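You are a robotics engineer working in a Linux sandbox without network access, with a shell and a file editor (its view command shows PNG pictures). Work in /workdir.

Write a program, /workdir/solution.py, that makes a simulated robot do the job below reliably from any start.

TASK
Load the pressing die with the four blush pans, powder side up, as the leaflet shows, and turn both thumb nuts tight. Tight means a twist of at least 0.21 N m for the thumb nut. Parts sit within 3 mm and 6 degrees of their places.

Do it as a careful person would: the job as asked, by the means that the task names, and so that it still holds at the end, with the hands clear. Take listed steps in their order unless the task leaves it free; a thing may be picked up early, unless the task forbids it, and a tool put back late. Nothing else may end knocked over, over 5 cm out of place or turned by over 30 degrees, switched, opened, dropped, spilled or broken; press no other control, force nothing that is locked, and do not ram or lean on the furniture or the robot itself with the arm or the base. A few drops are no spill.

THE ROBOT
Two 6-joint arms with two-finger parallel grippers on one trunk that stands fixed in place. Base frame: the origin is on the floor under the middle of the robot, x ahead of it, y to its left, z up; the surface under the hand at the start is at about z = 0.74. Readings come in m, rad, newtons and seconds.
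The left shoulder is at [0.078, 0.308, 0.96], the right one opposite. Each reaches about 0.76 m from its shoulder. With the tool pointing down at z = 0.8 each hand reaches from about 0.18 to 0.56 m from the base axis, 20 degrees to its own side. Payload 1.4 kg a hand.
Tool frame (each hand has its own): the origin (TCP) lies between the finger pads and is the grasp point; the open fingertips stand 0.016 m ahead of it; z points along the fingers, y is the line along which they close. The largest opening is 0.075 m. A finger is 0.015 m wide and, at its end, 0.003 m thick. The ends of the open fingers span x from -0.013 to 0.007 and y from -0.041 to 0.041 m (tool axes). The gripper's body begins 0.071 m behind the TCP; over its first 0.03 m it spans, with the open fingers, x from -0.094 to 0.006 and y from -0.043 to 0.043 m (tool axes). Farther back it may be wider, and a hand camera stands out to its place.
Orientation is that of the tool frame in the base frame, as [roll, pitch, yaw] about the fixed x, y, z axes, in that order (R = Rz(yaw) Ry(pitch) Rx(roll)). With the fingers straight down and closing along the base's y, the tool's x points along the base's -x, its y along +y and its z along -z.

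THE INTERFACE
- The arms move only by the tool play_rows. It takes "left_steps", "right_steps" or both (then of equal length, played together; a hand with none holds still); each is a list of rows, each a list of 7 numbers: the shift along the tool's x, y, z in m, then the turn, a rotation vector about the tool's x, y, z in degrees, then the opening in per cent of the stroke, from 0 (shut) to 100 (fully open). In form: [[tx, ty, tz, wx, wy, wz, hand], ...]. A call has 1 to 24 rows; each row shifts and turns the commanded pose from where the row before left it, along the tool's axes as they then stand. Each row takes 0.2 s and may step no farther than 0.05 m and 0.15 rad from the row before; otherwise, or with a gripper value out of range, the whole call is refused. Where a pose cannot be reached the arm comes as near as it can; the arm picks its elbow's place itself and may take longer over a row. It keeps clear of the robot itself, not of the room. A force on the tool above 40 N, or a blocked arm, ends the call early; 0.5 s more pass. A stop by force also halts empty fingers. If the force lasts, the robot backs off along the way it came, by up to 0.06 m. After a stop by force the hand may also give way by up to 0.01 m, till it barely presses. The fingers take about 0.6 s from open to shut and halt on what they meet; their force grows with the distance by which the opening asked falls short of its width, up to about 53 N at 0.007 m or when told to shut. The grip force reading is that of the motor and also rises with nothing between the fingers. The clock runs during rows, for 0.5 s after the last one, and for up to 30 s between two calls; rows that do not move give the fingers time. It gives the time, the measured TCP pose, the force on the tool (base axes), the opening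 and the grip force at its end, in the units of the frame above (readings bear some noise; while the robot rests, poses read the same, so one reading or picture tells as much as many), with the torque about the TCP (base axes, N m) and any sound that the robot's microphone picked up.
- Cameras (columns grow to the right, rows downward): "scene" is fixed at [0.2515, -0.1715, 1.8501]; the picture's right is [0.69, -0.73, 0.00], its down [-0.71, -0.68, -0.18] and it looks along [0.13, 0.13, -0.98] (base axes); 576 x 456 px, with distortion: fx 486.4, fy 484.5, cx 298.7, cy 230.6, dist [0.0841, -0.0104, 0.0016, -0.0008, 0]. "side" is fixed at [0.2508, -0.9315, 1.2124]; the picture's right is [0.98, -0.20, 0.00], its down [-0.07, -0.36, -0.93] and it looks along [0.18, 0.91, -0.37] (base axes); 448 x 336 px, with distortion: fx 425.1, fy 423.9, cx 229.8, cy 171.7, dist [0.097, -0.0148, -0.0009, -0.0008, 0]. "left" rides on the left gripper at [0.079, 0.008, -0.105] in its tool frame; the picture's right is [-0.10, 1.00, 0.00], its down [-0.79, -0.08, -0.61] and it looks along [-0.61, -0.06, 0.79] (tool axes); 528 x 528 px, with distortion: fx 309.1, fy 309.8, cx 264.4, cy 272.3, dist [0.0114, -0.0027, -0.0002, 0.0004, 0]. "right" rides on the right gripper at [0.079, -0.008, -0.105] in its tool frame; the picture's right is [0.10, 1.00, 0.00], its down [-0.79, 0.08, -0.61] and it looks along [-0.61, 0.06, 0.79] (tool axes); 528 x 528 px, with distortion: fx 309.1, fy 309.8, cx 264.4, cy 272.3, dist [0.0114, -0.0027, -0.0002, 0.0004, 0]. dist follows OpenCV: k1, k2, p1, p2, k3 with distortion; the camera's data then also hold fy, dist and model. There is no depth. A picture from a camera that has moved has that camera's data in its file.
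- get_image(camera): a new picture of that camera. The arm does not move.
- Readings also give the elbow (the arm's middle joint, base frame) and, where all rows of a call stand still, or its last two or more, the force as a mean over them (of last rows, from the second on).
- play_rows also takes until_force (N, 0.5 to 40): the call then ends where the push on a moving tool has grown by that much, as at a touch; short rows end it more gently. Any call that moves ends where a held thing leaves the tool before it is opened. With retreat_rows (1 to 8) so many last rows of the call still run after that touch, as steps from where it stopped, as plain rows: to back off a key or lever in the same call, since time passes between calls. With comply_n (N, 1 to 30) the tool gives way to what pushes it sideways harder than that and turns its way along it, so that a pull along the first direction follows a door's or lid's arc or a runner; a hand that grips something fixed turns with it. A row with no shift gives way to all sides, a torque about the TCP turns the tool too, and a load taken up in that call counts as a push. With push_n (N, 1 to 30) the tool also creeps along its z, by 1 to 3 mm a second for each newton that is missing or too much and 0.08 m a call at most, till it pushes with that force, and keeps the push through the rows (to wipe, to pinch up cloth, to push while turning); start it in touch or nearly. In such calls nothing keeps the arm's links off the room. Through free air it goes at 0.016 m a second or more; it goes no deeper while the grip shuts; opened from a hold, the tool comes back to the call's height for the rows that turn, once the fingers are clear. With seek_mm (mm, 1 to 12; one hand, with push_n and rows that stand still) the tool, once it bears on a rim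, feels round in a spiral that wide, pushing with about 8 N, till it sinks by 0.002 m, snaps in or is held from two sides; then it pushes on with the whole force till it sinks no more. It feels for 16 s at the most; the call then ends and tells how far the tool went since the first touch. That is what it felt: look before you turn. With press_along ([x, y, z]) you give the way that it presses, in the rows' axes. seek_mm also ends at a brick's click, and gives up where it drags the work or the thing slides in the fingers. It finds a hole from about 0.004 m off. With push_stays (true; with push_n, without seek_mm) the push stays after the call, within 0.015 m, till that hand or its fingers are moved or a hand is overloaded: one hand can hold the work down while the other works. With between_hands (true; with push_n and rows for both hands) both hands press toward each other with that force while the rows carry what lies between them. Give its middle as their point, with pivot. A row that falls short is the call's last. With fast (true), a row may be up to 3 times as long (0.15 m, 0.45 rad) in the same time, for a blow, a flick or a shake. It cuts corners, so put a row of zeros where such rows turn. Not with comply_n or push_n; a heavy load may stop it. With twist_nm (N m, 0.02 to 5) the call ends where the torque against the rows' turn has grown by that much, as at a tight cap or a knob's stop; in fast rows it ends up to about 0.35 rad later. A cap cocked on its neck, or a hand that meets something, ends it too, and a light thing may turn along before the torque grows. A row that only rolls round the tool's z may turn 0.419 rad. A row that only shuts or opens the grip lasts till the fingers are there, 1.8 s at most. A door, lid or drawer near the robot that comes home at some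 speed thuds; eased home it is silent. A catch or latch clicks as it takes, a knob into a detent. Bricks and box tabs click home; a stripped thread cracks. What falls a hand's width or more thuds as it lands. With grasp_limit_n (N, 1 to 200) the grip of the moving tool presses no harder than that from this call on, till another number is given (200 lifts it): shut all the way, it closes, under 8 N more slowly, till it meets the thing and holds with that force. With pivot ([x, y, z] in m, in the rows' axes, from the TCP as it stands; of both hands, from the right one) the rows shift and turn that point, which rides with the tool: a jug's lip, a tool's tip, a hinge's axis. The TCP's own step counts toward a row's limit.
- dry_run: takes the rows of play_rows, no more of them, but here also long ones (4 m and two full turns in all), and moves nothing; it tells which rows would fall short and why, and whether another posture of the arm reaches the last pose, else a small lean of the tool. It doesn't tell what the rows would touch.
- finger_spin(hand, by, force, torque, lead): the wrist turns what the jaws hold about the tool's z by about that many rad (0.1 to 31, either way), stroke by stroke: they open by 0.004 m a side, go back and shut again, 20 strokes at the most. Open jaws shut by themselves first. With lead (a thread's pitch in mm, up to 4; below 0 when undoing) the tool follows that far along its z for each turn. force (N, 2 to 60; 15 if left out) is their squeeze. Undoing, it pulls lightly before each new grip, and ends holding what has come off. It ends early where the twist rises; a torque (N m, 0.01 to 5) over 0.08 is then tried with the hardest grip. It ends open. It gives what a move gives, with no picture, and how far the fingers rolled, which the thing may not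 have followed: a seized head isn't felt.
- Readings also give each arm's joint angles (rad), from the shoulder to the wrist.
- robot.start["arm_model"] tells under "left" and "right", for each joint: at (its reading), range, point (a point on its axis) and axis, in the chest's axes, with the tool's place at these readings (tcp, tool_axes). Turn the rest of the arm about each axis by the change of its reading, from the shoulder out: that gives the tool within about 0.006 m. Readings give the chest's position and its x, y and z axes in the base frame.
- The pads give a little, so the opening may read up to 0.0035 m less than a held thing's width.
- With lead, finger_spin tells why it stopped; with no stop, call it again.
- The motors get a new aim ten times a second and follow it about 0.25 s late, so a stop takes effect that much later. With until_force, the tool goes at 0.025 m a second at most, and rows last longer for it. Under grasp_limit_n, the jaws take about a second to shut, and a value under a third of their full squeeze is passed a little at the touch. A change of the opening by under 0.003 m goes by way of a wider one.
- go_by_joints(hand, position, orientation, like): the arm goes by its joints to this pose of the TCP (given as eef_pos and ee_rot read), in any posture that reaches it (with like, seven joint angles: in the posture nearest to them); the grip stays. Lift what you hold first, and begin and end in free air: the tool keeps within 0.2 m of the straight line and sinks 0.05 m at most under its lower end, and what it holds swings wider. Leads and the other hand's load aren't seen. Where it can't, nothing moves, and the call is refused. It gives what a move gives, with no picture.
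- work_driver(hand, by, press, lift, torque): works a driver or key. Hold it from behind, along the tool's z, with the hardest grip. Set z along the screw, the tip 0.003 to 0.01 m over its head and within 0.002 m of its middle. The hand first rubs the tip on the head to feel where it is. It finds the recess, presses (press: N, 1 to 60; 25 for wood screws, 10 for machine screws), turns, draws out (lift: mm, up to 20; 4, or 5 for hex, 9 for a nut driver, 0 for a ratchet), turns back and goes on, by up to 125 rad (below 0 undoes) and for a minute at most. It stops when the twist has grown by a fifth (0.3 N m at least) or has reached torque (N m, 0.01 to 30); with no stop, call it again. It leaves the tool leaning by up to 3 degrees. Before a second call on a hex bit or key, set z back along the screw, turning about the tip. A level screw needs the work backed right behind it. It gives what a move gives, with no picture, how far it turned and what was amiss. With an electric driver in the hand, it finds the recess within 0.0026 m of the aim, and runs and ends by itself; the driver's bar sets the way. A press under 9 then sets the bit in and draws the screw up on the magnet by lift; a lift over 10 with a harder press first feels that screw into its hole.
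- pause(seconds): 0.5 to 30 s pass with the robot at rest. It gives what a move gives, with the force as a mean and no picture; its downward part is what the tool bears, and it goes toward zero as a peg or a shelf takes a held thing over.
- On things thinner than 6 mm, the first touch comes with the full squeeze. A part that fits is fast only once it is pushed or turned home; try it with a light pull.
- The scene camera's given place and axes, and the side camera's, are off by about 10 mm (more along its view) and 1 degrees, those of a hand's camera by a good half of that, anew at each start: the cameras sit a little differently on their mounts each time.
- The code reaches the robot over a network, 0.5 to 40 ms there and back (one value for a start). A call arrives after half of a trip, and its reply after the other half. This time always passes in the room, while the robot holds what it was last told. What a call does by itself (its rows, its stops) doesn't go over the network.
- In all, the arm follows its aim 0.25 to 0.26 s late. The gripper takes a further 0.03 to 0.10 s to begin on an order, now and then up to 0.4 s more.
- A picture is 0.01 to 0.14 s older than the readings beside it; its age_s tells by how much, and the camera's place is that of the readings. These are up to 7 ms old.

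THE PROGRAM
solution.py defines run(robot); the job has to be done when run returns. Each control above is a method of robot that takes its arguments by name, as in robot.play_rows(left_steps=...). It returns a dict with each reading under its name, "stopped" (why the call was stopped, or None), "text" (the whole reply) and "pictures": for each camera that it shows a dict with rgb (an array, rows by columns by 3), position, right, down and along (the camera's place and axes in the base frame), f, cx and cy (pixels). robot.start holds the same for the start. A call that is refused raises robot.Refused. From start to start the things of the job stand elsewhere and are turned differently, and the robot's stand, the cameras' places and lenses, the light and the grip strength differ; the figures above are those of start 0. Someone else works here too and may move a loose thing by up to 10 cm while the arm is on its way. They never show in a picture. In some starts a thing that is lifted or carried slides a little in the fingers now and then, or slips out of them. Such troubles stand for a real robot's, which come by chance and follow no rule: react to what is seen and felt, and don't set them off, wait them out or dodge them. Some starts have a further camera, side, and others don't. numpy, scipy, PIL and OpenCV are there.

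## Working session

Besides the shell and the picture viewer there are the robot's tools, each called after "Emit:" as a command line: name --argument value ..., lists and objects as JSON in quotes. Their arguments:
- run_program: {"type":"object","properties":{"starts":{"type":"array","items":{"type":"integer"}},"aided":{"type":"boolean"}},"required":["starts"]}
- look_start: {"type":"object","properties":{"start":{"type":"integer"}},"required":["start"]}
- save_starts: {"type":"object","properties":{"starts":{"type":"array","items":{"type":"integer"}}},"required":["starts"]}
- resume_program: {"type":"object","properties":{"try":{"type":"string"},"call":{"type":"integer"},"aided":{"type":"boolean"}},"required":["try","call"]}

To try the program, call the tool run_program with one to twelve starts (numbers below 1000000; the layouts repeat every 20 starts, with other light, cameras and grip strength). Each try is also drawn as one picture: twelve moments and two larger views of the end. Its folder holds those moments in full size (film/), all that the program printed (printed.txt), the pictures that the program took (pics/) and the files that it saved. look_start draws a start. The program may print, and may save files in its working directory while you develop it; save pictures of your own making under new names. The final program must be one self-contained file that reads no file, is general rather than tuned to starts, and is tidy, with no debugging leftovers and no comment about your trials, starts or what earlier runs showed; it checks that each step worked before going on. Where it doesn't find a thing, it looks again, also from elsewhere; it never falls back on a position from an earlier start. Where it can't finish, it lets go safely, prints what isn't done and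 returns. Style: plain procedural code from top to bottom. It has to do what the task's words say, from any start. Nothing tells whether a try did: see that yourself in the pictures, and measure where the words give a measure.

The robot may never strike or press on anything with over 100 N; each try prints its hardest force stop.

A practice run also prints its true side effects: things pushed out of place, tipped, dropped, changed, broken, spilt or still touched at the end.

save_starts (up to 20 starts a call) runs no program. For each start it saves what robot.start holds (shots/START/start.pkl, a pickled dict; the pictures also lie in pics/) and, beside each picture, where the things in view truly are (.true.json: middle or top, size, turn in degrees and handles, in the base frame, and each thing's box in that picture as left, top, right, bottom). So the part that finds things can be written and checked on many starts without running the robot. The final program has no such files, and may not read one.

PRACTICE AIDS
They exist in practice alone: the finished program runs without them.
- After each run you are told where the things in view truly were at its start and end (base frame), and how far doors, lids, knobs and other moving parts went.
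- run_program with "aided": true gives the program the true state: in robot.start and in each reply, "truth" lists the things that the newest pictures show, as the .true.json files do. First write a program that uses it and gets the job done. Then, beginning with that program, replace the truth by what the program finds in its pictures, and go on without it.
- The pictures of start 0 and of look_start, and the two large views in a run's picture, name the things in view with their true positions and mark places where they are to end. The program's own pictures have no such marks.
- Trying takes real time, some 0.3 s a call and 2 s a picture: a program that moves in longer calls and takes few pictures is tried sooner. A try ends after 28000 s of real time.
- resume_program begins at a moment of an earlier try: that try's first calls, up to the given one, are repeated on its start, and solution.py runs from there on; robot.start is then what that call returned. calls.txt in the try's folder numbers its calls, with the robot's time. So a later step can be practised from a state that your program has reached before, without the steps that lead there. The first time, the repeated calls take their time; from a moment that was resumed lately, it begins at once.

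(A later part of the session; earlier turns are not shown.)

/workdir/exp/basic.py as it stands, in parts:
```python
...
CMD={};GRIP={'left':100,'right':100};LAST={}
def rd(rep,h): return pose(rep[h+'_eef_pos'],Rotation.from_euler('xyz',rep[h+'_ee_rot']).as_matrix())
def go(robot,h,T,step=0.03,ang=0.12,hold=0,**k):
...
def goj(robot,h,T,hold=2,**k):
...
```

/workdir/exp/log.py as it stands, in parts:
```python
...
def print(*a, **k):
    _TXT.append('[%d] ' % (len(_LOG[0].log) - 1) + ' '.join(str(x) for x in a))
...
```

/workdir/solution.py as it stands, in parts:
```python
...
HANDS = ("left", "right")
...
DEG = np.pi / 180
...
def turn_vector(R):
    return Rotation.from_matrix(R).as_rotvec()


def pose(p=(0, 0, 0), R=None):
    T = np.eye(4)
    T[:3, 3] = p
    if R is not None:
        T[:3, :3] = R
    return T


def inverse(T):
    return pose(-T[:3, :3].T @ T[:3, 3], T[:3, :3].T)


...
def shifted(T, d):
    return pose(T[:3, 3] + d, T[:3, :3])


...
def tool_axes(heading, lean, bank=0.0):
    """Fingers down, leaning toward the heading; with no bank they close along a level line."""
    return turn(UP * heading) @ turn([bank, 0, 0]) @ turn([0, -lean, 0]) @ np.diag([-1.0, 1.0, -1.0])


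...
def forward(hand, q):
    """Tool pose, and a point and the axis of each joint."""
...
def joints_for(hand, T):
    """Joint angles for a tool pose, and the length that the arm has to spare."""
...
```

```bash
cd /workdir && cat src/*.py && cat exp/log.py exp/basic.py dev.py
```

```text
import time

import cv2
import numpy as np
from scipy.optimize import least_squares
from scipy.spatial.transform import Rotation

HANDS = ("left", "right")
SIDE = {"left": 1.0, "right": -1.0}
UP = np.array([0.0, 0.0, 1.0])
DEG = np.pi / 180


# ---------------------------------------------------------------- poses

def unit(v):
    v = np.asarray(v, float)
    return v / max(np.linalg.norm(v), 1e-12)


def turn(w):
    """Rotation matrix of a rotation vector."""
    return cv2.Rodrigues(np.asarray(w, float))[0]


def turn_vector(R):
    return Rotation.from_matrix(R).as_rotvec()


def pose(p=(0, 0, 0), R=None):
    T = np.eye(4)
    T[:3, 3] = p
    if R is not None:
        T[:3, :3] = R
    return T


def inverse(T):
    return pose(-T[:3, :3].T @ T[:3, 3], T[:3, :3].T)


def apply(T, points):
    return np.asarray(points, float) @ T[:3, :3].T + T[:3, 3]


def shifted(T, d):
    return pose(T[:3, 3] + d, T[:3, :3])


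def blend(A, B, s):
    w = turn_vector(B[:3, :3] @ A[:3, :3].T)
    return pose(A[:3, 3] + s * (B[:3, 3] - A[:3, 3]), turn(s * w) @ A[:3, :3])


def apart(A, B):
    """Distance and angle between two poses."""
    return np.linalg.norm(A[:3, 3] - B[:3, 3]), np.linalg.norm(turn_vector(A[:3, :3].T @ B[:3, :3]))


def wrap(a):
    return (a + np.pi) % (2 * np.pi) - np.pi


def tool_axes(heading, lean, bank=0.0):
    """Fingers down, leaning toward the heading; with no bank they close along a level line."""
    return turn(UP * heading) @ turn([bank, 0, 0]) @ turn([0, -lean, 0]) @ np.diag([-1.0, 1.0, -1.0])


# ---------------------------------------------------------------- arm model

UPPER_ARM, FOREARM, WRIST_LINK, SHOULDER_OUT, ELBOW_ZERO = 0.264, 0.2522, 0.074, 0.02, 0.2402
WRIST_TO_TCP = np.array([0.044, 0.0, 0.1663])
JOINT_LOW = np.array([-2.58, -1.535, 0.035, -1.535, 0.035, -2.059])
JOINT_HIGH = np.array([3.01, 2.059, 3.054, 1.535, 3.106, 2.059])


def arm_root(hand):
    return np.array([0.06, 0.3 * SIDE[hand], 0.96])


def forward(hand, q):
    """Tool pose, and a point and the axis of each joint."""
    s = SIDE[hand]
    out = np.array([np.cos(q[0]), -s * np.sin(q[0]), 0.0])
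    n = np.array([-out[1], out[0], 0.0])
    a, b, c = q[1], q[1] + q[2] - ELBOW_ZERO, q[1] + q[2] + q[3]
    shoulder = arm_root(hand) + SHOULDER_OUT * out
    elbow = shoulder + UPPER_ARM * (np.sin(a) * out + np.cos(a) * UP)
    knuckle = elbow + FOREARM * (np.sin(b) * out + np.cos(b) * UP)
    d = np.sin(c) * out + np.cos(c) * UP
    e = np.sin(c) * UP - np.cos(c) * out
    wrist = knuckle + WRIST_LINK * d
    swing, roll = s * (q[4] - np.pi / 2), -s * q[5]
    z = np.cos(swing) * d + np.sin(swing) * n
    y = np.cos(swing) * n - np.sin(swing) * d
    R = np.column_stack([np.sin(roll) * y - np.cos(roll) * e, np.cos(roll) * y + np.sin(roll) * e, z])
    points = np.array([arm_root(hand), shoulder, elbow, knuckle, wrist, wrist])
    return pose(wrist + R @ WRIST_TO_TCP, R), points, np.array([-s * UP, n, n, n, s * e, -s * z])


def jacobian(hand, q):
    T, points, axes = forward(hand, q)
    return np.vstack([np.cross(axes, T[:3, 3] - points).T, axes.T])


def joints_for(hand, T):
    """Joint angles for a tool pose, and the length that the arm has to spare."""
    s = SIDE[hand]
    x, z = T[:3, 0], T[:3, 2]
    wrist = T[:3, 3] - T[:3, :3] @ WRIST_TO_TCP - arm_root(hand)
    azimuth = np.arctan2(wrist[1], wrist[0])
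    out = np.array([np.cos(azimuth), np.sin(azimuth), 0.0])
    n = np.array([-out[1], out[0], 0.0])
    c = np.pi - np.arctan2(z @ out, -z[2])
    d = np.sin(c) * out + np.cos(c) * UP
    e = np.sin(c) * UP - np.cos(c) * out
    r, h = wrist @ out - SHOULDER_OUT - WRIST_LINK * np.sin(c), wrist[2] - WRIST_LINK * np.cos(c)
    span = np.hypot(r, h)
    bend = np.arccos(np.clip((span ** 2 - UPPER_ARM ** 2 - FOREARM ** 2) / (2 * UPPER_ARM * FOREARM), -1, 1))
    a = np.arctan2(r, h) - np.arctan2(FOREARM * np.sin(bend), UPPER_ARM + FOREARM * np.cos(bend))
    swing = np.arcsin(np.clip(z @ n, -1, 1))
    y = np.cos(swing) * n - np.sin(swing) * d
    roll = np.arctan2(x @ y, -x @ e)
    q = [-s * azimuth, a, bend + ELBOW_ZERO, c - a - bend - ELBOW_ZERO, np.pi / 2 + s * swing, -s * roll]
    return np.array(q), UPPER_ARM + FOREARM - span


def reachable(hand, T, spare=0.006, margin=0.05):
    q, left_over = joints_for(hand, T)
    return left_over >= spare and bool(np.all(q > JOINT_LOW + margin) and np.all(q < JOINT_HIGH - margin))


# ---------------------------------------------------------------- cameras

def project(lens, points):
    """Pixels of points that are given in the camera's own axes."""
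    f, fy, cx, cy, k1, k2, p1, p2, k3 = lens
    z = np.maximum(points[..., 2], 1e-4)
    x, y = np.clip(points[..., 0] / z, -1.5, 1.5), np.clip(points[..., 1] / z, -1.5, 1.5)
    r2 = x * x + y * y
    gain = 1 + r2 * (k1 + r2 * (k2 + r2 * k3))
    return np.stack([cx + f * (x * gain + 2 * p1 * x * y + p2 * (r2 + 2 * x * x)),
                     cy + fy * (y * gain + 2 * p2 * x * y + p1 * (r2 + 2 * y * y))], -1)


def sight_lines(lens, pixels):
    """Directions of pixels in the camera's own axes."""
    K = np.array([[lens[0], 0, lens[2]], [0, lens[1], lens[3]], [0, 0, 1]])
    xy = cv2.undistortPoints(np.asarray(pixels, float).reshape(-1, 1, 2), K, np.array(lens[4:])).reshape(-1, 2)
    return np.column_stack([xy, np.ones(len(xy))])


def lens_of(picture):
    dist = list(picture.get("dist", [])) + [0.0] * 5
    return (picture["f"], picture.get("fy", picture["f"]), picture["cx"], picture["cy"], *dist[:5])


def stated_pose(picture):
    axes = np.column_stack([picture["right"], picture["down"], picture["along"]])
    return pose(picture["position"], Rotation.from_matrix(axes).as_matrix())


def sample(image, pixels):
    pixels = np.asarray(pixels, np.float32)
    if pixels.ndim == 2:
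        return sample(image, pixels[None])[0]
    return cv2.remap(image, pixels[..., 0], pixels[..., 1], cv2.INTER_LINEAR, borderMode=cv2.BORDER_REPLICATE)


# ---------------------------------------------------------------- shapes

def slab(half, z, corner=0.001, at=(0.0, 0.0), holes=(), rims=(1.0, 1.0), gap=0.003):
    """A plate with round corners and holes, with sample points along its lower and upper rim."""
    inner = np.array(half) - corner
    points, normals, lengths = [], [], []
    for k in range(4):
        out, across = np.round([np.cos(k * np.pi / 2), np.sin(k * np.pi / 2)]), np.round([-np.sin(k * np.pi / 2), np.cos(k * np.pi / 2)])
        length = 2 * inner[1 - k % 2]
        count = int(round(length / gap))
        for i in range(count):
            points.append(out * half + across * length * ((i + 0.5) / count - 0.5))
            normals.append(out)
            lengths.append(length / count)
        count = 0 if corner < 0.0035 else 4 if corner < 0.009 else 12
        for a in (k + (np.arange(count) + 0.5) / max(count, 1)) * np.pi / 2:
            normals.append(np.array([np.cos(a), np.sin(a)]))
            points.append((out + across) * inner + corner * normals[-1])
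            lengths.append(corner * np.pi / 2 / count)
    for x, y, r in holes:
        count = 20 if r < 0.008 else 40
        for a in np.arange(count) * 2 * np.pi / count:
            normals.append(-np.array([np.cos(a), np.sin(a)]))
            points.append([x, y] - r * normals[-1])
            lengths.append(2 * np.pi * r / count)
    points, normals, lengths = np.array(points) + at, np.array(normals), np.array(lengths)[:, None]
    ones = np.ones_like(lengths)
    rim = [np.hstack([points, height * ones, normals[:, ::-1] * [-1, 1] * lengths, 0 * ones, weight * ones])
           for height, weight in zip(z, rims) if weight > 0]
    return {"half": np.array(half), "z": z, "corner": corner, "at": np.array(at), "holes": holes,
            "rim": np.vstack(rim) if rim else np.zeros((0, 7))}


def disc(radius, z, at=(0.0, 0.0), bore=0.0, rims=(1.0, 1.0)):
    return slab((radius, radius), z, radius, at, [(0.0, 0.0, bore)] if bore else [], rims)


def outside_flat(solid, xy, holes=True):
    """Distance from a solid's outline, below zero within it."""
    xy = xy - solid["at"]
    d = np.abs(xy) - (solid["half"] - solid["corner"])
    d = np.hypot(np.maximum(d[..., 0], 0), np.maximum(d[..., 1], 0)) + np.minimum(np.maximum(d[..., 0], d[..., 1]), 0) - solid["corner"]
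    for x, y, r in solid["holes"] if holes else ():
        d = np.maximum(d, r - np.hypot(xy[..., 0] - x, xy[..., 1] - y))
    return d


def outside(solid, points):
    flat = outside_flat(solid, points[..., :2])
    tall = np.maximum(solid["z"][0] - points[..., 2], points[..., 2] - solid["z"][1])
    return np.hypot(np.maximum(flat, 0), np.maximum(tall, 0)) + np.minimum(np.maximum(flat, tall), 0)


def hidden_by(solid, points, eye, grow):
    """Which points a solid, grown by so much, hides from the eye."""
    low = np.append(solid["at"] - solid["half"], solid["z"][0]) - grow
    high = np.append(solid["at"] + solid["half"], solid["z"][1]) + grow
    hidden = np.zeros(len(points), bool)
    if high[2] <= low[2]:
        return hidden
    ray = eye - points + 1e-12
    a, b = (low - points) / ray, (high - points) / ray
    enter, leave = np.maximum(np.minimum(a, b).max(1), 0), np.minimum(np.maximum(a, b).min(1), 1)
    hit = np.flatnonzero(enter < leave)
    if len(hit):
        s = enter[hit, None] + (leave - enter)[hit, None] * np.linspace(0, 1, 14)
        hidden[hit] = (outside_flat(solid, points[hit, None, :2] + s[..., None] * ray[hit, None, :2]) < grow).any(1)
    return hidden


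def edges_of(shape, eye):
    """Edge samples of a shape that the eye sees: point, tangent (as long as the sample) and weight."""
    rows = [solid["rim"] for solid in shape]
    for solid in shape:
        (z0, z1), r = solid["z"], solid["corner"]
        count = int((z1 - z0) / 0.002)
        for signs in ((1, 1), (1, -1), (-1, 1), (-1, -1)) if count else ():
            middle = solid["at"] + (solid["half"] - r) * signs
            away = eye[:2] - middle
            if np.hypot(*away) < 1.5 * r:
                continue
            for a in np.arctan2(away[1], away[0]) + np.array([1, -1]) * np.arccos(r / np.hypot(*away)):
                normal = np.array([np.cos(a), np.sin(a)])
                if np.all(normal * signs >= 0):
                    upright = np.tile([*(middle + r * normal), 0, 0, 0, (z1 - z0) / count, 1], (count, 1))
                    upright[:, 2] = z0 + (z1 - z0) * (np.arange(count) + 0.5) / count
                    rows.append(upright)
    rows = np.vstack(rows)
    seen = np.ones(len(rows), bool)
    for solid in shape:
        seen &= ~hidden_by(solid, rows[:, :3], eye, -0.00012)
    return rows, seen


import pickle, traceback
class Logged:
    def __init__(s, r):
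        s._r = r; s.start = r.start; s.Refused = r.Refused; s.log = [('start', {}, s._slim(r.start))]
    def _slim(s, rep):
        out = dict(rep)
        out['pictures'] = {c: {k: (cv2.imencode('.png', v)[1] if k == 'rgb' else v) for k, v in p.items()} for c, p in (rep.get('pictures') or {}).items()}
        return out
    def __getattr__(s, n):
        f = getattr(s._r, n)
        def g(**k):
            rep = f(**k); s.log.append((n, k, s._slim(rep))); return rep
        return g
NOTES = []
_LOG = [None]
def note(tag, **k):
    import copy
    NOTES.append((len(_LOG[0].log) - 1, tag, copy.deepcopy(k)))
_run = run
_print = print
_TXT = []
def print(*a, **k):
    _TXT.append('[%d] ' % (len(_LOG[0].log) - 1) + ' '.join(str(x) for x in a))
def run(robot):
    r = Logged(robot); _LOG[0] = r
    try:
        _run(r)
    except Exception:
        print(traceback.format_exc())
    finally:
        open('out.txt', 'w').write('\n'.join(_TXT) + '\n'); _print('\n'.join(_TXT[-1:])[-600:])
        pickle.dump((r.log, NOTES), open('log.pkl', 'wb'))
np.set_printoptions(precision=4,suppress=True,linewidth=200)
CMD={};GRIP={'left':100,'right':100};LAST={}
def rd(rep,h): return pose(rep[h+'_eef_pos'],Rotation.from_euler('xyz',rep[h+'_ee_rot']).as_matrix())
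def go(robot,h,T,step=0.03,ang=0.12,hold=0,**k):
    d,a=apart(CMD[h],T);n=max(1,int(np.ceil(max(d/step,a/ang))))
    rows=[];A=CMD[h];P=A
    for i in range(1,n+1):
        Q=blend(A,T,i/n);D=inverse(P)@Q;P=Q
        rows.append([*map(float,D[:3,3]),*map(float,turn_vector(D[:3,:3])/DEG),GRIP[h]])
    rows+=[[0,0,0,0,0,0,GRIP[h]]]*hold
    for i in range(0,len(rows),24): rep=robot.play_rows(**{h+'_steps':rows[i:i+24]},**k)
    CMD[h]=T;LAST['r']=rep
    M=rd(rep,h)
    print(h,rep['clock'],'err mm',((M-T)[:3,3]*1000).round(1),'deg',(turn_vector(M[:3,:3]@T[:3,:3].T)/DEG).round(2),'dq',((joints_for(h,M)[0]-joints_for(h,T)[0])*1000).round(0),'F',rep[h+'_wrist_force'],rep['stopped'],'spare %.3f'%joints_for(h,T)[1])
    return rep
def goj(robot,h,T,hold=2,**k):
    q0,q1=joints_for(h,CMD[h])[0],joints_for(h,T)[0]
    n=1
    while True:
        Ts=[CMD[h]]+[forward(h,q0+(q1-q0)*(1-np.cos(np.pi*i/n))/2)[0] for i in range(1,n+1)]
        if all(apart(a,b)[0]<0.045 and apart(a,b)[1]<0.14 for a,b in zip(Ts,Ts[1:])): break
        n+=1
    rows=[]
    for P,Q in zip(Ts,Ts[1:]):
        D=inverse(P)@Q;rows.append([*map(float,D[:3,3]),*map(float,turn_vector(D[:3,:3])/DEG),GRIP[h]])
    rows+=[[0,0,0,0,0,0,GRIP[h]]]*hold
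    for i in range(0,len(rows),24): rep=robot.play_rows(**{h+'_steps':rows[i:i+24]},**k)
    CMD[h]=T=Ts[-1];LAST['r']=rep
    M=rd(rep,h);note('cmd',h=h,T=T)
    print(h,rep['clock'],'err mm',((M-T)[:3,3]*1000).round(1),'deg',(turn_vector(M[:3,:3]@T[:3,:3].T)/DEG).round(2),'dq',((joints_for(h,M)[0]-joints_for(h,T)[0])*1000).round(0),'F',rep[h+'_wrist_force'],rep['stopped'],'spare %.3f'%joints_for(h,T)[1])
    return rep
import glob,pickle,sys,os,json
for _f in sorted(glob.glob('/workdir/src/*.py')): exec(compile(open(_f).read(),_f,'exec'))
np.set_printoptions(precision=4,suppress=True,linewidth=200)
def load_log(run):
    return pickle.load(open(f'/workdir/runs/{run}/log.pkl','rb'))
def shots_of(run):
    log,notes=load_log(run);out=[];last=None
    for i,(n,k,rep) in enumerate(log):
        if 'clock' in rep: last=rep
        for c,p in rep['pictures'].items():
            p=dict(p);p['rgb']=cv2.imdecode(p['rgb'],1);out.append(dict(i=i,cam=c,pic=p,rep=last,truth=rep.get('truth')))
    return out
def start_of(i): return pickle.load(open(f'/workdir/shots/{i}/start.pkl','rb'))
def truth_of(i):
    th={}
    for f in glob.glob(f'/workdir/shots/{i}/pics/*.true.json'):
        for t in json.load(open(f))['things']: th[(t['name'],tuple(t['centre']))]=t
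    return list(th.values())
def save(n,rgb,sc=1):
    if sc!=1: rgb=cv2.resize(rgb,None,fx=sc,fy=sc,interpolation=cv2.INTER_CUBIC if sc>1 else cv2.INTER_AREA)
    cv2.imwrite(f'/workdir/tmp/{n}.png',np.ascontiguousarray(rgb[...,::-1]) if rgb.ndim==3 else rgb)
def grid(ims,cols):
    H=max(i.shape[0] for i in ims);W=max(i.shape[1] for i in ims)
    M=np.zeros(((len(ims)+cols-1)//cols*H,cols*W,3),np.uint8)
    for k,i in enumerate(ims): M[k//cols*H:k//cols*H+i.shape[0],k%cols*W:k%cols*W+i.shape[1]]=i
    return M
def rd(rep,h): return pose(rep[h+'_eef_pos'],Rotation.from_euler('xyz',rep[h+'_ee_rot']).as_matrix())
```

```bash
cd /workdir && cat calib.py kinfit.py kin2.py tmp/g1.py
```

```text
exec(open('/workdir/dev.py').read())
G=dict(bx=.144,by=.308,bcx=0.,bcy=0.,slabz=.012,platz=.020,platx=.023,platy=.112,postr=.004,posty=.098,top=.0895,sx=.045,sy=.12,
  nh=.0165,ns=.0046,gh=.0172,gs=.0046,bs=.0046,hy=.098,pitch=.042,lx=-.038,lhx=.006,lhy=.04,l2x=-.131,l2y=.26,l2hx=.007,l2hy=.035,thr=.004,foot=.001)
def world(G,y0,gy=.178):
    def holes(r,s): return [(0,G['hy']*k,s) for k in(-1,1)]+([(0,G['pitch']*k,r) for k in(-1.5,-.5,.5,1.5)] if r else [])
    die=[slab((G['sx'],G['sy']),(G['foot'],G['slabz']),.003,(0,0),rims=(.5,1),gap=.00301),slab((G['platx'],G['platy']),(G['slabz'],G['platz']),.002,rims=(.5,1),gap=.00301),slab((G['lhx'],G['lhy']),(G['slabz'],G['slabz']+.0002),.0001,(G['lx'],0),rims=(0,1))]
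    for k in(-1,1): die+=[disc(G['postr'],(G['platz'],.0669),(0,k*G['posty']),rims=(0,0)),disc(G['thr'],(.0669,G['top']),(0,k*G['posty']),rims=(0,1))]
    board=[slab((G['bx'],G['by']),(-.012,0),.0085,(G['bcx'],G['bcy']),rims=(0,1),gap=.006),slab((G['l2hx'],G['l2hy']),(0,.0002),.0001,(G['l2x'],G['l2y']),rims=(0,1))]
    Rz=turn(UP*np.pi/2)
    return [(die,pose([.545,y0,.752])),(board,pose([.55,y0,.752])),
      ([slab((.025,.112),(-.003,.003),.003,holes=holes(G['nh'],G['ns']))],pose([.55,y0+.262,.763],Rz)),
      ([slab((.025,.112),(-.007,.007),.003,holes=holes(G['gh'],G['gs']))],pose([.55,y0+.178,.767],Rz)),
      ([slab((.015,.112),(-.006,.006),.003,holes=holes(0,G['bs']))],pose([.65,y0,.766]))]
def visible(W,C,lens,mask,ids=False):
    out=[];I=[]
    for k,(sh,T) in enumerate(W):
        rows,seen=edges_of(sh,apply(inverse(T),C[:3,3]));r=rows[seen].copy()
        r[:,:3]=apply(T,r[:,:3]);r[:,3:6]=r[:,3:6]@T[:3,:3].T
        pc=apply(inverse(C),r[:,:3]);uv=project(lens,pc)
        ok=(pc[:,2]>.03)&(uv>3).all(1)&(uv<np.array(mask.shape[::-1])-4).all(1)
        ok[ok]=~mask[uv[ok,1].astype(int),uv[ok,0].astype(int)]
        r=r[ok]
        for j,(s2,T2) in enumerate(W):
            if j!=k and j!=1 and len(r):
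                for s in s2: r=r[~hidden_by(s,apply(inverse(T2),r[:,:3]),apply(inverse(T2),C[:3,3]),.001)]
        out.append(r);I+=[k]*len(r)
    return (np.vstack(out),np.array(I)) if ids else np.vstack(out)
def normals(rows,C,lens):
    Ci=inverse(C);uv=project(lens,apply(Ci,rows[:,:3]));t=project(lens,apply(Ci,rows[:,:3]+rows[:,3:6]*.1))-uv
    L=np.linalg.norm(t,axis=1)+1e-9;t/=L[:,None];return uv,t,t[:,::-1]*[1,-1],L*10
def search(img,uv,t,n,R):
    s=np.arange(-R-1.5,R+1.51,.5);P=uv[:,None]+s[None,:,None]*n[:,None]
    prof=sum(sample(img,P+k*t[:,None]) for k in(-1.2,0,1.2))/3
    g=np.linalg.norm(prof[:,4:]-prof[:,:-4]+prof[:,3:-1]-prof[:,1:-3],axis=2)/2;s=s[2:-2]
    a,b,c=g[:,:-2],g[:,1:-1],g[:,2:]
    pk=(b>a)&(b>=c)&(b>8)
    off=s[1:-1]+.25*(a-c)/np.minimum(a-2*b+c,-1e-6)*pk
    return off,np.where(pk,b,0)
def refine(img,W,C,lens,mask,Rs=(10,6,4,3,3)):
    for R in Rs:
        rows,I=visible(W,C,lens,mask,True);uv,t,n,L=normals(rows,C,lens)
        off,g=search(img,uv,t,n,R);g=g*(g>.3*g.max(1,keepdims=True))
        pc=apply(inverse(C),rows[:,:3])
        D=np.stack([((project(lens,pc+1e-5*e)-uv)*n).sum(1)/1e-5 for e in np.eye(3)],1)
        J=-np.hstack([D,np.cross(pc,D)]);x=np.zeros(6)
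        for sg in np.geomspace(R/2,max(R/6,.5),6):
            res=off-(J@x)[:,None];sc=np.sqrt(g)/(1+(res/sg/2)**2);k=sc.argmax(1);ar=np.arange(len(k))
            o=off[ar,k];gg=g[ar,k];w=rows[:,6]*np.minimum(L/3,1)*gg**2/(gg**2+20**2)/(1+(res[ar,k]/sg)**2)**2
            H=J.T@(J*w[:,None]);x=np.linalg.solve(H+np.diag([1e4]*3+[4e2]*3),J.T@(w*o))
        tgt=uv+o[:,None]*n;C=C@pose(x[:3],turn(x[3:]))
    r=o-J@x
    return C,dict(H=H,rows=rows,I=I,tgt=tgt,n=n,w=w,r=r,J=J,good=((abs(r)<.8)&(gg>0)).mean(),D=D@C[:3,:3].T,g=gg)
def coarse(img,W,C,lens,mask):
    sm=cv2.resize(img,None,fx=.5,fy=.5,interpolation=cv2.INTER_AREA);gx=cv2.Sobel(sm,-1,1,0)/4;gy=cv2.Sobel(sm,-1,0,1)/4
    mag=np.sqrt((gx**2+gy**2).sum(2));maps=[];B=34
    for a in np.arange(8)*np.pi/8:
        d=np.linalg.norm(gx*np.cos(a)+gy*np.sin(a),axis=2);m=((d/(mag+1e-3))**8*mag**2/(mag**2+30**2)).astype('f4')*~mask[::2,::2]
        m=cv2.GaussianBlur(m,(0,0),1.3)-cv2.GaussianBlur(m,(0,0),5);maps.append(np.pad(m,B))
    win=np.lib.stride_tricks.sliding_window_view(np.array(maps),(2*B+1,2*B+1),(1,2))
    rows=visible(W,C,lens,mask&False)[::2];best=[]
    for ro in np.arange(-7.5,8,1.5)*DEG:
      for dz in(-.016,-.008,0,.008,.016):
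        C2=C@pose([0,0,dz],turn([0,0,ro]));uv,t,n,L=normals(rows,C2,lens);ok=(uv>0).all(1)&(uv<np.array(mask.shape[::-1])-2).all(1)
        b=np.round(np.arctan2(n[ok,1],n[ok,0])/np.pi*8).astype(int)%8;p=(uv[ok]/2).astype(int)
        S=np.tensordot(np.minimum(L[ok]/4,1).astype('f4'),win[b,p[:,1],p[:,0]],1);iy,ix=np.unravel_index(S.argmax(),S.shape)
        m=uv[ok].mean(0);a,b=map(unit,sight_lines(lens,[m,m+2*np.array([ix-B,iy-B])]))
        w=np.cross(b,a);w-=a*w[2]/a[2]*0
        best.append((S.max(),C2@pose(R=turn(w))))
    best.sort(key=lambda x:-x[0]);return [b[1] for b in best[:4]]
def draw(rgb,W,C,lens,mask,sc=2):
    im=cv2.resize(rgb,None,fx=sc,fy=sc,interpolation=cv2.INTER_CUBIC)
    for u in normals(visible(W,C,lens,mask),C,lens)[0]: cv2.circle(im,tuple(np.round(((u+.5)*sc-.5)*16).astype(int)),12,(0,255,0),-1,cv2.LINE_AA,4)
    return im
exec(open('/workdir/calib.py').read())
G.update(pickle.load(open('/workdir/tmp/G.pkl','rb')))
def gravity(h,q):
    T,P,A=forward(h,q)
    pts=[((P[1]+P[2])/2,1.2,1),((P[2]+P[3])/2,.85,2),((P[3]+P[4])/2,.46,3),(P[4],.36,4),(apply(T,[-.04,0,-.1]),.7,5)]
    return np.array([sum(np.cross(p-P[j],[0,0,-9.81*m])@A[j] for p,m,l in pts if l>=j) for j in range(6)])
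def se3(x): return pose(x[:3],turn(x[3:]))
def log6(T): return np.r_[T[:3,3],turn_vector(T[:3,:3])]
def predict(h,q,x,X0,g):
    return se3(x[18:24])@forward(h,q+x[6:12]+x[12:18]*g)[0]@X0@se3(x[:6])
def kinfit(ss,h,src,sig):
    Ds=[inverse(rd(s['rep'],h))@stated_pose(s['pic']) for s in ss]
    X0=se3(np.mean([log6(D) for D in Ds],0))
    Q={'cam':[joints_for(h,stated_pose(s['pic'])@inverse(X0))[0] for s in ss],'tcp':[joints_for(h,rd(s['rep'],h))[0] for s in ss],'q':[np.delete(s['rep'][h+'_joint angles'],2) for s in ss]}[src]
    gs=[gravity(h,q) for q in Q]
    def errs(x):
        E=[]
        for s,q,g in zip(ss,Q,gs):
            A=predict(h,q,x,X0,g)@inverse(X0);B=s['C']@inverse(X0);E.append(np.r_[B[:3,3]-A[:3,3],turn_vector(B[:3,:3]@A[:3,:3].T)])
        return np.array(E)
    f=lambda u:np.r_[(errs(u*sig)/([.0005]*3+[.002]*3)).ravel(),u*.5]
    u=least_squares(f,np.zeros(24),loss='soft_l1',max_nfev=20).x;u=least_squares(f,u,loss='cauchy',max_nfev=15).x
    return u*sig,errs(u*sig),[predict(h,q,u*sig,X0,g) for q,g in zip(Q,gs)],Q,X0
SIG=np.array([.006]*3+[.02]*3+[.03]*5+[1e-6]+[.02]*6+[1e-6]*6)
exec(open('/workdir/kinfit.py').read())
X0={'left':se3(np.array([79.3,8.0,-104.8,-496.2,-547.9,1601.3])/1000),'right':se3(np.array([79.3,-8.0,-104.8,-533.1,-484.1,1415.3])/1000)}
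def prep(ss,h):
    Ds=[inverse(rd(s['rep'],h))@stated_pose(s['pic']) for s in ss];Xm=se3(np.mean([log6(D) for D in Ds],0))
    return [joints_for(h,stated_pose(s['pic'])@inverse(Xm))[0] for s in ss]
def skew(v): return np.array([[0,-v[2],v[1]],[v[2],0,-v[0]],[-v[1],v[0],0]])
def feats(h,q,names,qm):
    # returns joint-space features (6,n) and task-space features (6,m)
    T,P,A=forward(h,q);g=gravity(h,q);F=[np.diag([.02,.06,.08,.08,.03,1e-6])];Tk=[np.zeros((6,0))]
    if 'flex' in names: F.append(np.diag(g*[0,.003,.005,.01,.02,.02]))
    if 'gain' in names: F.append(np.diag((q-qm)*.02))
    if 'sin' in names: F+= [np.diag(np.sin(q)*.02),np.diag(np.cos(q)*.02)]
    if 'sin2' in names: F+= [np.diag(np.sin(2*q)*.005),np.diag(np.cos(2*q)*.005)]
    if 'sign' in names: F.append(np.diag(np.tanh(g/.03)*.005))
    if 'cross' in names: F+=[np.eye(6)*(q[j]-qm[j])*.015 for j in range(6)]
    if 'len' in names:
        for d in(P[2]-P[1],P[3]-P[2],P[4]-P[3],P[1]-P[0],A[1]): Tk.append(np.r_[unit(d)*.005,0,0,0][:,None])
    if 'base' in names: Tk.append(np.eye(6)[:,:3]*.01)
    if 'baserot' in names: Tk.append(np.vstack([-skew(T[:3,3]-P[0]),np.eye(3)])*.02)
    if 'tcprot' in names: Tk.append(np.eye(6)[:,3:]*.04)
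    if 'axes' in names:
        for j in range(1,6):
            Tk.append(np.vstack([-skew(T[:3,3]-P[j]),np.eye(3)])@unit(P[j+1]-P[j] if j<4 else np.cross(A[j],A[j-1]))[:,None]*.005)
    return np.hstack(F),np.hstack(Tk)
def fit(ss,h,names,Q,jn=.0012):
    qm=np.mean(Q,0);FT=[feats(h,q,names,qm) for q in Q];n=FT[0][0].shape[1];m=FT[0][1].shape[1];u=np.zeros(6+n+m);es=np.array([.007]*3+[.03]*3)
    for it in range(8):
        A=np.eye(len(u));b=-u;E=[];cost=u@u/2;DQ=[];Cs=[]
        for s,q,(F,Tk) in zip(ss,Q,FT):
            qt=q+F@u[6:6+n];T=forward(h,qt)[0];d=Tk@u[6+n:];T=pose(T[:3,3]+d[:3],turn(d[3:])@T[:3,:3]);C=T@X0[h]@se3(u[:6]*es)
            R=C[:3,:3].T;M=np.block([[R,-R@skew(C[:3,3]-T[:3,3])],[np.zeros((3,3)),R]]);Jq=jacobian(h,qt)
            J=np.hstack([np.diag(es),M@Jq@F,M@Tk]);r=log6(inverse(C)@s['C'])
            Wt=np.linalg.inv(np.linalg.inv(s['H'])*4+M@Jq@Jq.T@M.T*jn**2+np.diag([1e-7]*3+[0]*3));c=r@Wt@r;w=10/(4+c)
            A+=w*J.T@Wt@J;b=b+w*J.T@Wt@r;cost+=5*np.log(1+c/4);E.append(np.linalg.solve(M,r));DQ.append(np.linalg.solve(Jq,E[-1]));Cs.append(C)
        u=u+np.linalg.solve(A,b)
    return u,np.array(E),cost+np.linalg.slogdet(A)[1]/2,np.array(DQ),Cs
exec(open('/workdir/kin2.py').read())
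out=pickle.load(open('/workdir/tmp/cal.pkl','rb'))
N='base baserot flex'.split();U={}
for run in sorted({s['run'] for s in out}):
  for h in HANDS:
    ss=[s for s in out if s['run']==run and s['cam']==h and s['good']>.64];U[run,h]=fit(ss,h,N,prep(ss,h))[0]
def tool(run,h,rep):
    u=U[run,h];q=joints_for(h,rd(rep,h))[0];F,Tk=feats(h,q,N,0);T=forward(h,q+F@u[6:18])[0];d=Tk@u[18:];return pose(T[:3,3]+d[:3],turn(d[3:])@T[:3,:3])
def eye(run,h): return X0[h]@se3(U[run,h][:6]*([.007]*3+[.03]*3))
def gam(im,g=.5): return (255*(im/255)**g).astype('u1')
```

View /workdir/start0/pics/000_scene.png

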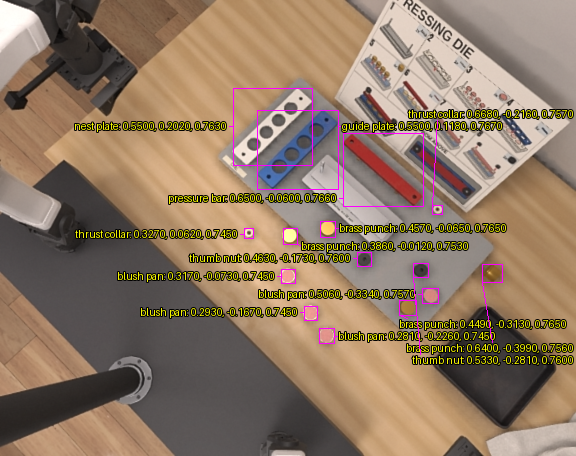

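View /workdir/start0/pics/000_side.png

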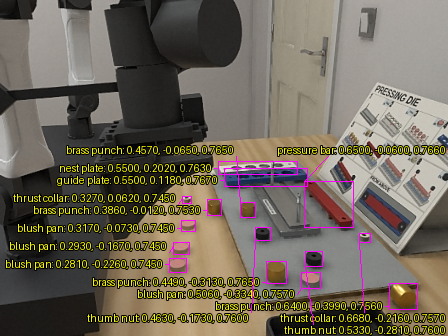

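```bash
cd /workdir && cat tab.py && python3 tab.py | head -120; cat shots/1/pics/*scene.true.json | head -c 2500; cat exp/e3.py
```

```text
import json,glob,pickle,sys
import numpy as np
for i in map(int,sys.argv[1:]):
    th={}
    for f in glob.glob(f'shots/{i}/pics/*.true.json'):
        for t in json.load(open(f))['things']:
            th[(t['name'],tuple(t['centre']))]=t
    s=pickle.load(open(f'shots/{i}/start.pkl','rb'))
    print('==',i,list(s['pictures']),s['left_eef_pos'],s['right_eef_pos'],s['chest position'],s['pictures']['scene']['position'],s['pictures']['scene']['f'],s['pictures']['scene']['rgb'].shape,s['pictures']['left']['f'],s['pictures']['left']['rgb'].shape)
    last=None
    for k in sorted(th):
        t=th[k]
        if 'cloth' in t['name']: continue
        if t['name']!=last and not (t['name'] in('nest plate','pressure bar')): print('\n ' if last else ' ',end='')
        if t['name']!=last: print(t['name'],end=': ')
        last=t['name']
        print(' '.join('%d'%round(1000*v) for v in t['centre']), ('y%d'%t['yaw'] if 'plate' in last or 'bar' in last else '')+(' T%d'%t['tilt'] if t.get('tilt') else ''),end='| ')
    print()
{"time_s": 0.0, "things": [{"name": "nest plate", "centre": [0.55, 0.302, 0.763], "size": [0.224, 0.05, 0.006], "yaw": 0.0, "tilt": 0, "foot_top_z": [0.76, 0.766], "box": [109, 139, 133, 235]}, {"name": "guide plate", "centre": [0.55, 0.218, 0.767], "size": [0.224, 0.05, 0.014], "yaw": 0.0, "tilt": 0, "foot_top_z": [0.76, 0.774], "box": [146, 136, 171, 214]}, {"name": "pressure bar", "centre": [0.65, 0.04, 0.766], "size": [0.224, 0.03, 0.012], "yaw": -90.0, "tilt": 0, "foot_top_z": [0.76, 0.772], "box": [186, 128, 285, 148]}, {"name": "blush pan", "centre": [0.396, 0.011, 0.752], "size": [0.032, 0.032, 0.01], "yaw": 12.0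, "tilt": 33, "foot_top_z": [0.738, 0.767], "box": [248, 240, 262, 255]}, {"name": "brass punch", "centre": [0.416, -0.295, 0.753], "size": [0.033, 0.033, 0.026], "yaw": 62.0, "tilt": 0, "foot_top_z": [0.74, 0.766], "box": [381, 223, 398, 238]}, {"name": "blush pan", "centre": [0.666, -0.154, 0.757], "size": [0.032, 0.032, 0.01], "yaw": 170.0, "tilt": 0, "foot_top_z": [0.752, 0.762], "box": [312, 121, 326, 136]}, {"name": "brass punch", "centre": [0.625, -0.289, 0.753], "size": [0.033, 0.033, 0.026], "yaw": -168.0, "tilt": 0, "foot_top_z": [0.74, 0.766], "box": [371, 133, 387, 151]}, {"name": "blush pan", "centre": [0.456, 0.015, 0.757], "size": [0.032, 0.032, 0.01], "yaw": -24.0, "tilt": 0, "foot_top_z": [0.752, 0.762], "box": [244, 214, 259, 228]}, {"name": "brass punch", "centre": [0.685, -0.289, 0.753], "size": [0.033, 0.033, 0.026], "yaw": -129.0, "tilt": 0, "foot_top_z": [0.74, 0.766], "box": [369, 109, 384, 126]}, {"name": "blush pan", "centre": [0.544, -0.214, 0.757], "size": [0.032, 0.032, 0.01], "yaw": -136.0, "tilt": 0, "foot_top_z": [0.752, 0.762], "box": [342, 170, 356, 185]}, {"name": "brass punch", "centre": [0.616, -0.228, 0.765], "size": [0.033, 0.033, 0.026], "yaw": -96.0, "tilt": 0, "foot_top_z": [0.752, 0.778], "box": [346, 138, 361, 155]}, {"name": "thrust collar", "centre": [0.407, 0.06, 0.757], "size": [0.02, 0.02, 0.01], "yaw": 118.0, "tilt": 0, "foot_top_z": [0.752, 0.762], "box": [228, 239, 237, 248]}, {"name": "thrust collar", "centre": [0.364, -0.166, 0.745], "size": [0.02, 0.02, 0.01], "yaw": -79.0, "tilt": 0, "foot_top_z": [0.74, 0.75], "box": [329, 252, 338, 261]}, {"name": "thumb nut", "centre": [0.377, -0.049, 0.748], "size": [0.03, 0.03, 0.017], "yaw": -154.0, "tilt": 0, "foot_top_z": [0.74, 0.757], "box": [275, 248, 288, 261]}, {"name":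 "thumb nut", "centre": [0.394, -0.238, 0.751], "size": [0.03, 0.03, 0.def run(robot):
    for h in HANDS: CMD[h]=rd(robot.start,h)
    goj(robot,'right',pose([0.40,-0.2,0.92],tool_axes(0,0)))
    goj(robot,'left',pose([0.40,0.10,1.06],tool_axes(-90*DEG,50*DEG)))
    for hd,g in((0,100),(0,45),(0,0),(-45,45),(-80,45),(45,45),(90,45),(90,100),(90,0),(135,45)):
        GRIP['right']=g
        R=tool_axes(hd*DEG,0)
        goj(robot,'right',pose(np.array([0.40,-0.06,0.90])+R@[.02,0,0],R),hold=5);robot.get_image(camera='left')
    GRIP['right']=100
    goj(robot,'right',pose([0.40,-0.3,0.92],tool_axes(0,0)))
    goj(robot,'right',pose([0.53,-0.23,0.82],tool_axes(10*DEG,20*DEG)));robot.get_image(camera='right')
    goj(robot,'right',pose([0.40,-0.3,0.92],tool_axes(0,0)))
    goj(robot,'left',pose([0.40,0.2,0.92],tool_axes(0,20*DEG)))
    for p in([.42,.268],[.38,.14],[.39,.04]):
        goj(robot,'left',pose([*p,0.805],tool_axes(0,40*DEG)));robot.get_image(camera='left')
```

```bash
cd /workdir && python3 tab.py $(seq 0 19) | grep -v "nest plate" | cut -c1-200 | sed 's/\[.*//' | tr '\n' ' ' | sed 's/==/\n==/g; s/blush pan/PAN/g; s/brass punch/PUN/g; s/thrust collar/COL/g; s/thumb nut/NUT/g'
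```

```text
== 0   PAN: 281 -226 745 | 293 -167 745 | 317 -73 745 | 506 -334 757 |   PUN: 386 -12 753 | 449 -313 765 | 457 -65 765 | 640 -399 756  T90|   COL: 327 62 745 | 668 -216 757 |   NUT: 463 -173 760 | 533 -281 760 |  
== 1   PAN: 396 11 752  T33| 456 15 757 | 544 -214 757 | 666 -154 757 |   PUN: 416 -295 753 | 616 -228 765 | 625 -289 753 | 685 -289 753 |   COL: 364 -166 745 | 407 60 757 |   NUT: 377 -49 748 | 394 -238 751  T30|  
== 2   PAN: 312 -43 745 | 346 41 745 | 612 -103 757 | 752 -216 745 |   PUN: 425 -89 765 | 433 -196 765 | 515 -246 756  T90| 650 -207 765 |   die base: 545 90 797 |   COL: 238 24 745 | 330 140 745 |   NUT: 375 268 748 | 414 31 760 |  
== 3   PAN: 327 103 745 | 359 -256 745 | 425 55 757 | 513 -140 757 |   PUN: 361 -187 753 | 450 127 765 | 576 -305 756  T90| 672 -233 765 |   COL: 469 -35 757 | 573 360 749  T90|   NUT: 468 -263 760 | 634 -303 748 |  
== 4   PAN: 339 -175 745 | 438 -64 757 | 496 -390 745 | 664 -336 757 |   PUN: 409 -317 765 | 576 -390 753 | 621 -246 765 | 675 -400 753 |   COL: 288 78 745 | 534 -306 757 |   NUT: 350 -50 748 | 387 -246 748 |  
== 5   PAN: 270 -5 745 | 312 -97 745 | 315 73 745 | 568 -180 752  T29|   PUN: 445 10 765 | 446 182 765 | 681 -16 765 | 700 -198 756  T90|   COL: 295 263 745 | 331 13 745 |   NUT: 393 125 751  T27| 442 -180 754  T57|  
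== 6   PAN: 441 -203 757 | 447 -55 757 | 481 -332 751  T27| 750 -266 745 |   PUN: 437 7 765 | 495 -243 765 | 542 -310 765 | 653 -293 765 |   die base: 545 -10 797 |   COL: 362 149 745 | 367 -15 745 |   NUT: 374 -153 748 | 391 -335 748 |  
== 7   PAN: 307 -178 745 | 319 -28 745 | 391 -124 751  T26| 449 -45 757 |   PUN: 396 -295 753 | 598 -300 753 | 684 -289 753 | 732 -226 756  T90|   die base: 545 40 797 |   COL: 364 85 745 | 529 -135 757 |   NUT: 462 -217 760 | 594 -193 760 |  
== 8   black sock tray: 485 -475 757 |   PAN: 354 -23 745 | 400 48 754  T45| 442 -259 757 | 496 -182 757 |   PUN: 369 -309 753 | 585 -206 765 | 648 -187 765 | 729 -262 756  T90|   COL: 325 -77 745 | 355 -153 745 |   NUT: 532 -310 760 | 593 -305 760 |  
== 9   PAN: 261 -179 745 | 393 -8 751  T27| 537 -68 757 | 623 -64 757 |   PUN: 387 -135 758  T25| 463 -33 765 | 606 -240 753 | 713 -191 757  T17|   COL: 343 46 745 | 474 -204 757 |   NUT: 349 99 748 | 354 160 748 |  
== 10   PAN: 259 -87 745 | 316 29 745 | 446 -210 757 | 528 -178 757 |   PUN: 417 -94 765 | 471 -72 765 | 594 -138 765 | 652 -260 753 |   COL: 330 216 745 | 408 169 757 |   NUT: 411 2 760 | 533 -91 760 |  
== 11   black sock tray: 485 -475 757 |   PAN: 311 -175 745 | 418 -311 757 | 423 -39 757 | 651 -325 754  T45|   PUN: 373 -116 757  T90| 482 -171 765 | 602 -315 765 | 622 -170 765 |   COL: 329 -66 745 | 408 -183 757 |   NUT: 362 -238 748 | 486 -343 748 |  
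== 12   PAN: 459 -181 757 | 463 -81 757 | 516 -192 757 | 687 -225 757 |   PUN: 367 -173 753 | 387 -42 756  T16| 590 -193 765 | 621 -305 756  T90|   die base: 545 40 797 |   COL: 325 50 745 | 374 -263 745  T180|   NUT: 412 83 760 | 677 -171 760 |  
== 13   PAN: 445 20 757 | 475 -287 745 | 574 -279 752  T31| 667 -234 757 |   PUN: 387 -48 753 | 389 -115 758  T28| 495 -224 765 | 681 -291 753 |   COL: 327 72 745 | 406 249 757 |   NUT: 387 78 748 | 392 139 754  T90|  
== 14   black sock tray: 485 -425 757 |   PAN: 344 27 745 | 463 20 757 | 546 -277 753  T36| 568 -188 757 |   PUN: 430 -52 765 | 431 -202 765 | 490 -260 765 | 651 -146 765 |   COL: 355 185 745 | 515 388 745 |   NUT: 383 -133 748 | 675 -291 748 |  
== 15   PAN: 314 -48 745 | 545 -146 757 | 565 -13 757 | 645 -77 757 |   PUN: 370 -107 753 | 455 -130 765 | 487 -192 753 | 633 -161 765 |   COL: 353 110 745 | 684 -28 757 |   NUT: 373 -40 748 | 394 294 751  T32|  
== 16   black sock tray: 485 -375 757 |   PAN: 401 -221 754  T48| 418 -122 757 | 466 56 757 | 534 -166 757 |   PUN: 350 -103 753 | 445 128 765 | 520 -73 765 | 646 -124 765 |   COL: 314 17 745 | 410 299 757 |   NUT: 362 124 748 | 521 -250 748 |  
== 17   PAN: 284 -180 745 | 339 -61 745 | 460 -59 757 | 673 -307 757 |   PUN: 360 -189 753 | 458 -244 765 | 459 81 765 | 668 -210 765 |   die base: 545 -10 797 |   COL: 408 49 757 | 456 -171 757 |   NUT: 389 -295 748 | 491 -314 760 |  
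== 18   PAN: 340 108 745 | 377 -187 745 | 504 -195 757 | 506 -269 757 |   PUN: 367 -101 753 | 453 -57 765 | 627 -141 765 | 645 -261 765 |   die base: 545 40 797 |   COL: 356 205 745 | 459 11 757 |   NUT: 362 -259 748 | 385 33 748 |  
== 19   PAN: 308 -93 745 | 323 110 745 | 416 15 757 | 463 -242 757 |   PUN: 519 -211 765 | 537 -288 758  T25| 577 -146 765 | 649 -257 765 |   die base: 545 40 797 |   COL: 390 191 749  T90| 407 -219 757 |   NUT: 352 -230 748 | 455 67 760 |  
```

```bash
cd /workdir && cat > exp/e4.py <<'EOF'
def run(robot):
    for h in HANDS: CMD[h]=rd(robot.start,h)
    h='right';GRIP[h]=40
    T=pose([0.545,-0.03,0.88],tool_axes(20*DEG,30*DEG))
    goj(robot,h,T)
    def wait(s):
        rep=robot.pause(seconds=s);M=rd(rep,h);T=CMD[h]
        print('  wait',rep['clock'],'err mm',((M-T)[:3,3]*1000).round(1),'dq',((joints_for(h,M)[0]-joints_for(h,T)[0])*1000).round(0),rep[h+'_wrist_force'],rep[h+'_wrist_torque'])
    for s in(.5,1,2,4,8): wait(s)
    for d in([0,0,-.01],[.003,0,0],[-.001,0,0],[0,.002,0],[0,-.0005,0]):
        T=shifted(T,d);print(d);go(robot,h,T)
        for s in(1,2,4): wait(s)
    print('dither')
    q=joints_for(h,T)[0]
    for rep_ in range(2):
        go(robot,h,shifted(T,[0,.01*(1-2*rep_),.02]));go(robot,h,T)
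        Ts=[T]+[forward(h,q+np.array([1,1,1,3,3,3])*.006*(1-i/12)*(-1)**i)[0] for i in range(13) for _ in range(1+rep_)][:24]
        rows=[]
        for P,Q in zip(Ts,Ts[1:]):
            D=inverse(P)@Q;rows.append([*map(float,D[:3,3]),*map(float,turn_vector(D[:3,:3])/DEG),GRIP[h]])
        robot.play_rows(right_steps=rows);CMD[h]=Ts[-1];wait(.5);wait(2)
    GRIP[h]=5
    print('touch')
    T=pose([0.55,-0.14,0.80],tool_axes(15*DEG,30*DEG));go(robot,h,shifted(T,[0,0,.08]));go(robot,h,T,hold=3)
    rep=go(robot,h,shifted(T,[0,0,-.05]),step=.0025,until_force=4);print(rep['text'],rep[h+'_eef_pos'])
    CMD[h]=T=rd(rep,h);wait(1)
    for k in range(5): T=shifted(T,[0,0,-.002]);go(robot,h,T,hold=3)
    wait(3);wait(5)
    for k in range(4): T=shifted(T,[0,0,.005]);go(robot,h,T,hold=3)
    wait(3)
EOF
cat src/*.py exp/basic.py exp/e4.py exp/log.py > solution.py
```

```text
(no output)
```

Emit:
run_program --starts '[1]' --aided true

```text
start 1: the program ran to its end; ended at 121 s after 53 calls; force stops 0; side effects: none; picture: runs/007_start1/film.png
truly, at the start (base frame, m): nest plate middle [0.55, 0.302, 0.763], turned 0.0 degrees; guide plate middle [0.55, 0.218, 0.767], turned 0.0 degrees; pressure bar middle [0.65, 0.04, 0.766], turned -90.0 degrees; blush pan middle [0.396, 0.011, 0.752], turned 12.0 degrees; brass punch middle [0.416, -0.295, 0.753], turned 62.0 degrees; blush pan middle [0.666, -0.154, 0.757], turned 170.0 degrees; brass punch middle [0.625, -0.289, 0.753], turned -168.0 degrees; blush pan middle [0.456, 0.015, 0.757], turned -24.0 degrees; brass punch middle [0.685, -0.289, 0.753], turned -129.0 degrees; blush pan middle [0.544, -0.214, 0.757], turned -136.0 degrees; brass punch middle [0.616, -0.228, 0.765],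 turned -96.0 degrees; thrust collar middle [0.407, 0.06, 0.757], turned 118.0 degrees; thrust collar middle [0.364, -0.166, 0.745], turned -79.0 degrees; thumb nut middle [0.377, -0.049, 0.748], turned -154.0 degrees; thumb nut middle [0.394, -0.238, 0.751], turned -108.0 degrees; pink face cloth middle [0.256, -0.665, 0.761], its own corners [[0.233, -0.576, 0.743], [0.288, -0.669, 0.743], [0.258, -0.773, 0.743], [0.162, -0.622, 0.743]], 33% lying open
truly, at the end (base frame, m): nest plate middle [0.55, 0.302, 0.763], turned 0.0 degrees; guide plate middle [0.55, 0.218, 0.767], turned 0.0 degrees; pressure bar middle [0.65, 0.04, 0.766], turned -90.0 degrees; blush pan middle [0.396, 0.011, 0.752], turned 12.0 degrees; brass punch middle [0.416, -0.295, 0.753], turned 62.0 degrees; blush pan middle [0.666, -0.154, 0.757], turned 170.0 degrees; brass punch middle [0.625, -0.289, 0.753], turned -168.0 degrees; blush pan middle [0.456, 0.015, 0.757], turned -24.0 degrees; brass punch middle [0.685, -0.289, 0.753], turned -129.0 degrees; blush pan middle [0.544, -0.214, 0.757], turned -136.0 degrees; brass punch middle [0.616, -0.228, 0.765], turned -96.0 degrees; thrust collar middle [0.407, 0.06, 0.757], turned 118.0 degrees; thrust collar middle [0.364, -0.166, 0.745], turned -79.0 degrees; thumb nut middle [0.377, -0.049, 0.748], turned -154.0 degrees; thumb nut middle [0.394, -0.238, 0.751], turned -109.0 degrees; die base middle [0.545, 0.04, 0.797], turned -90.0 degrees
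[53]   wait 121.2 err mm [-1.   0.2 -1. ] dq [ 1. -1.  7. -5.  1.  1.] [-0.2, -0.3, 0.1] [0.02, 0.0, -0.01]
```

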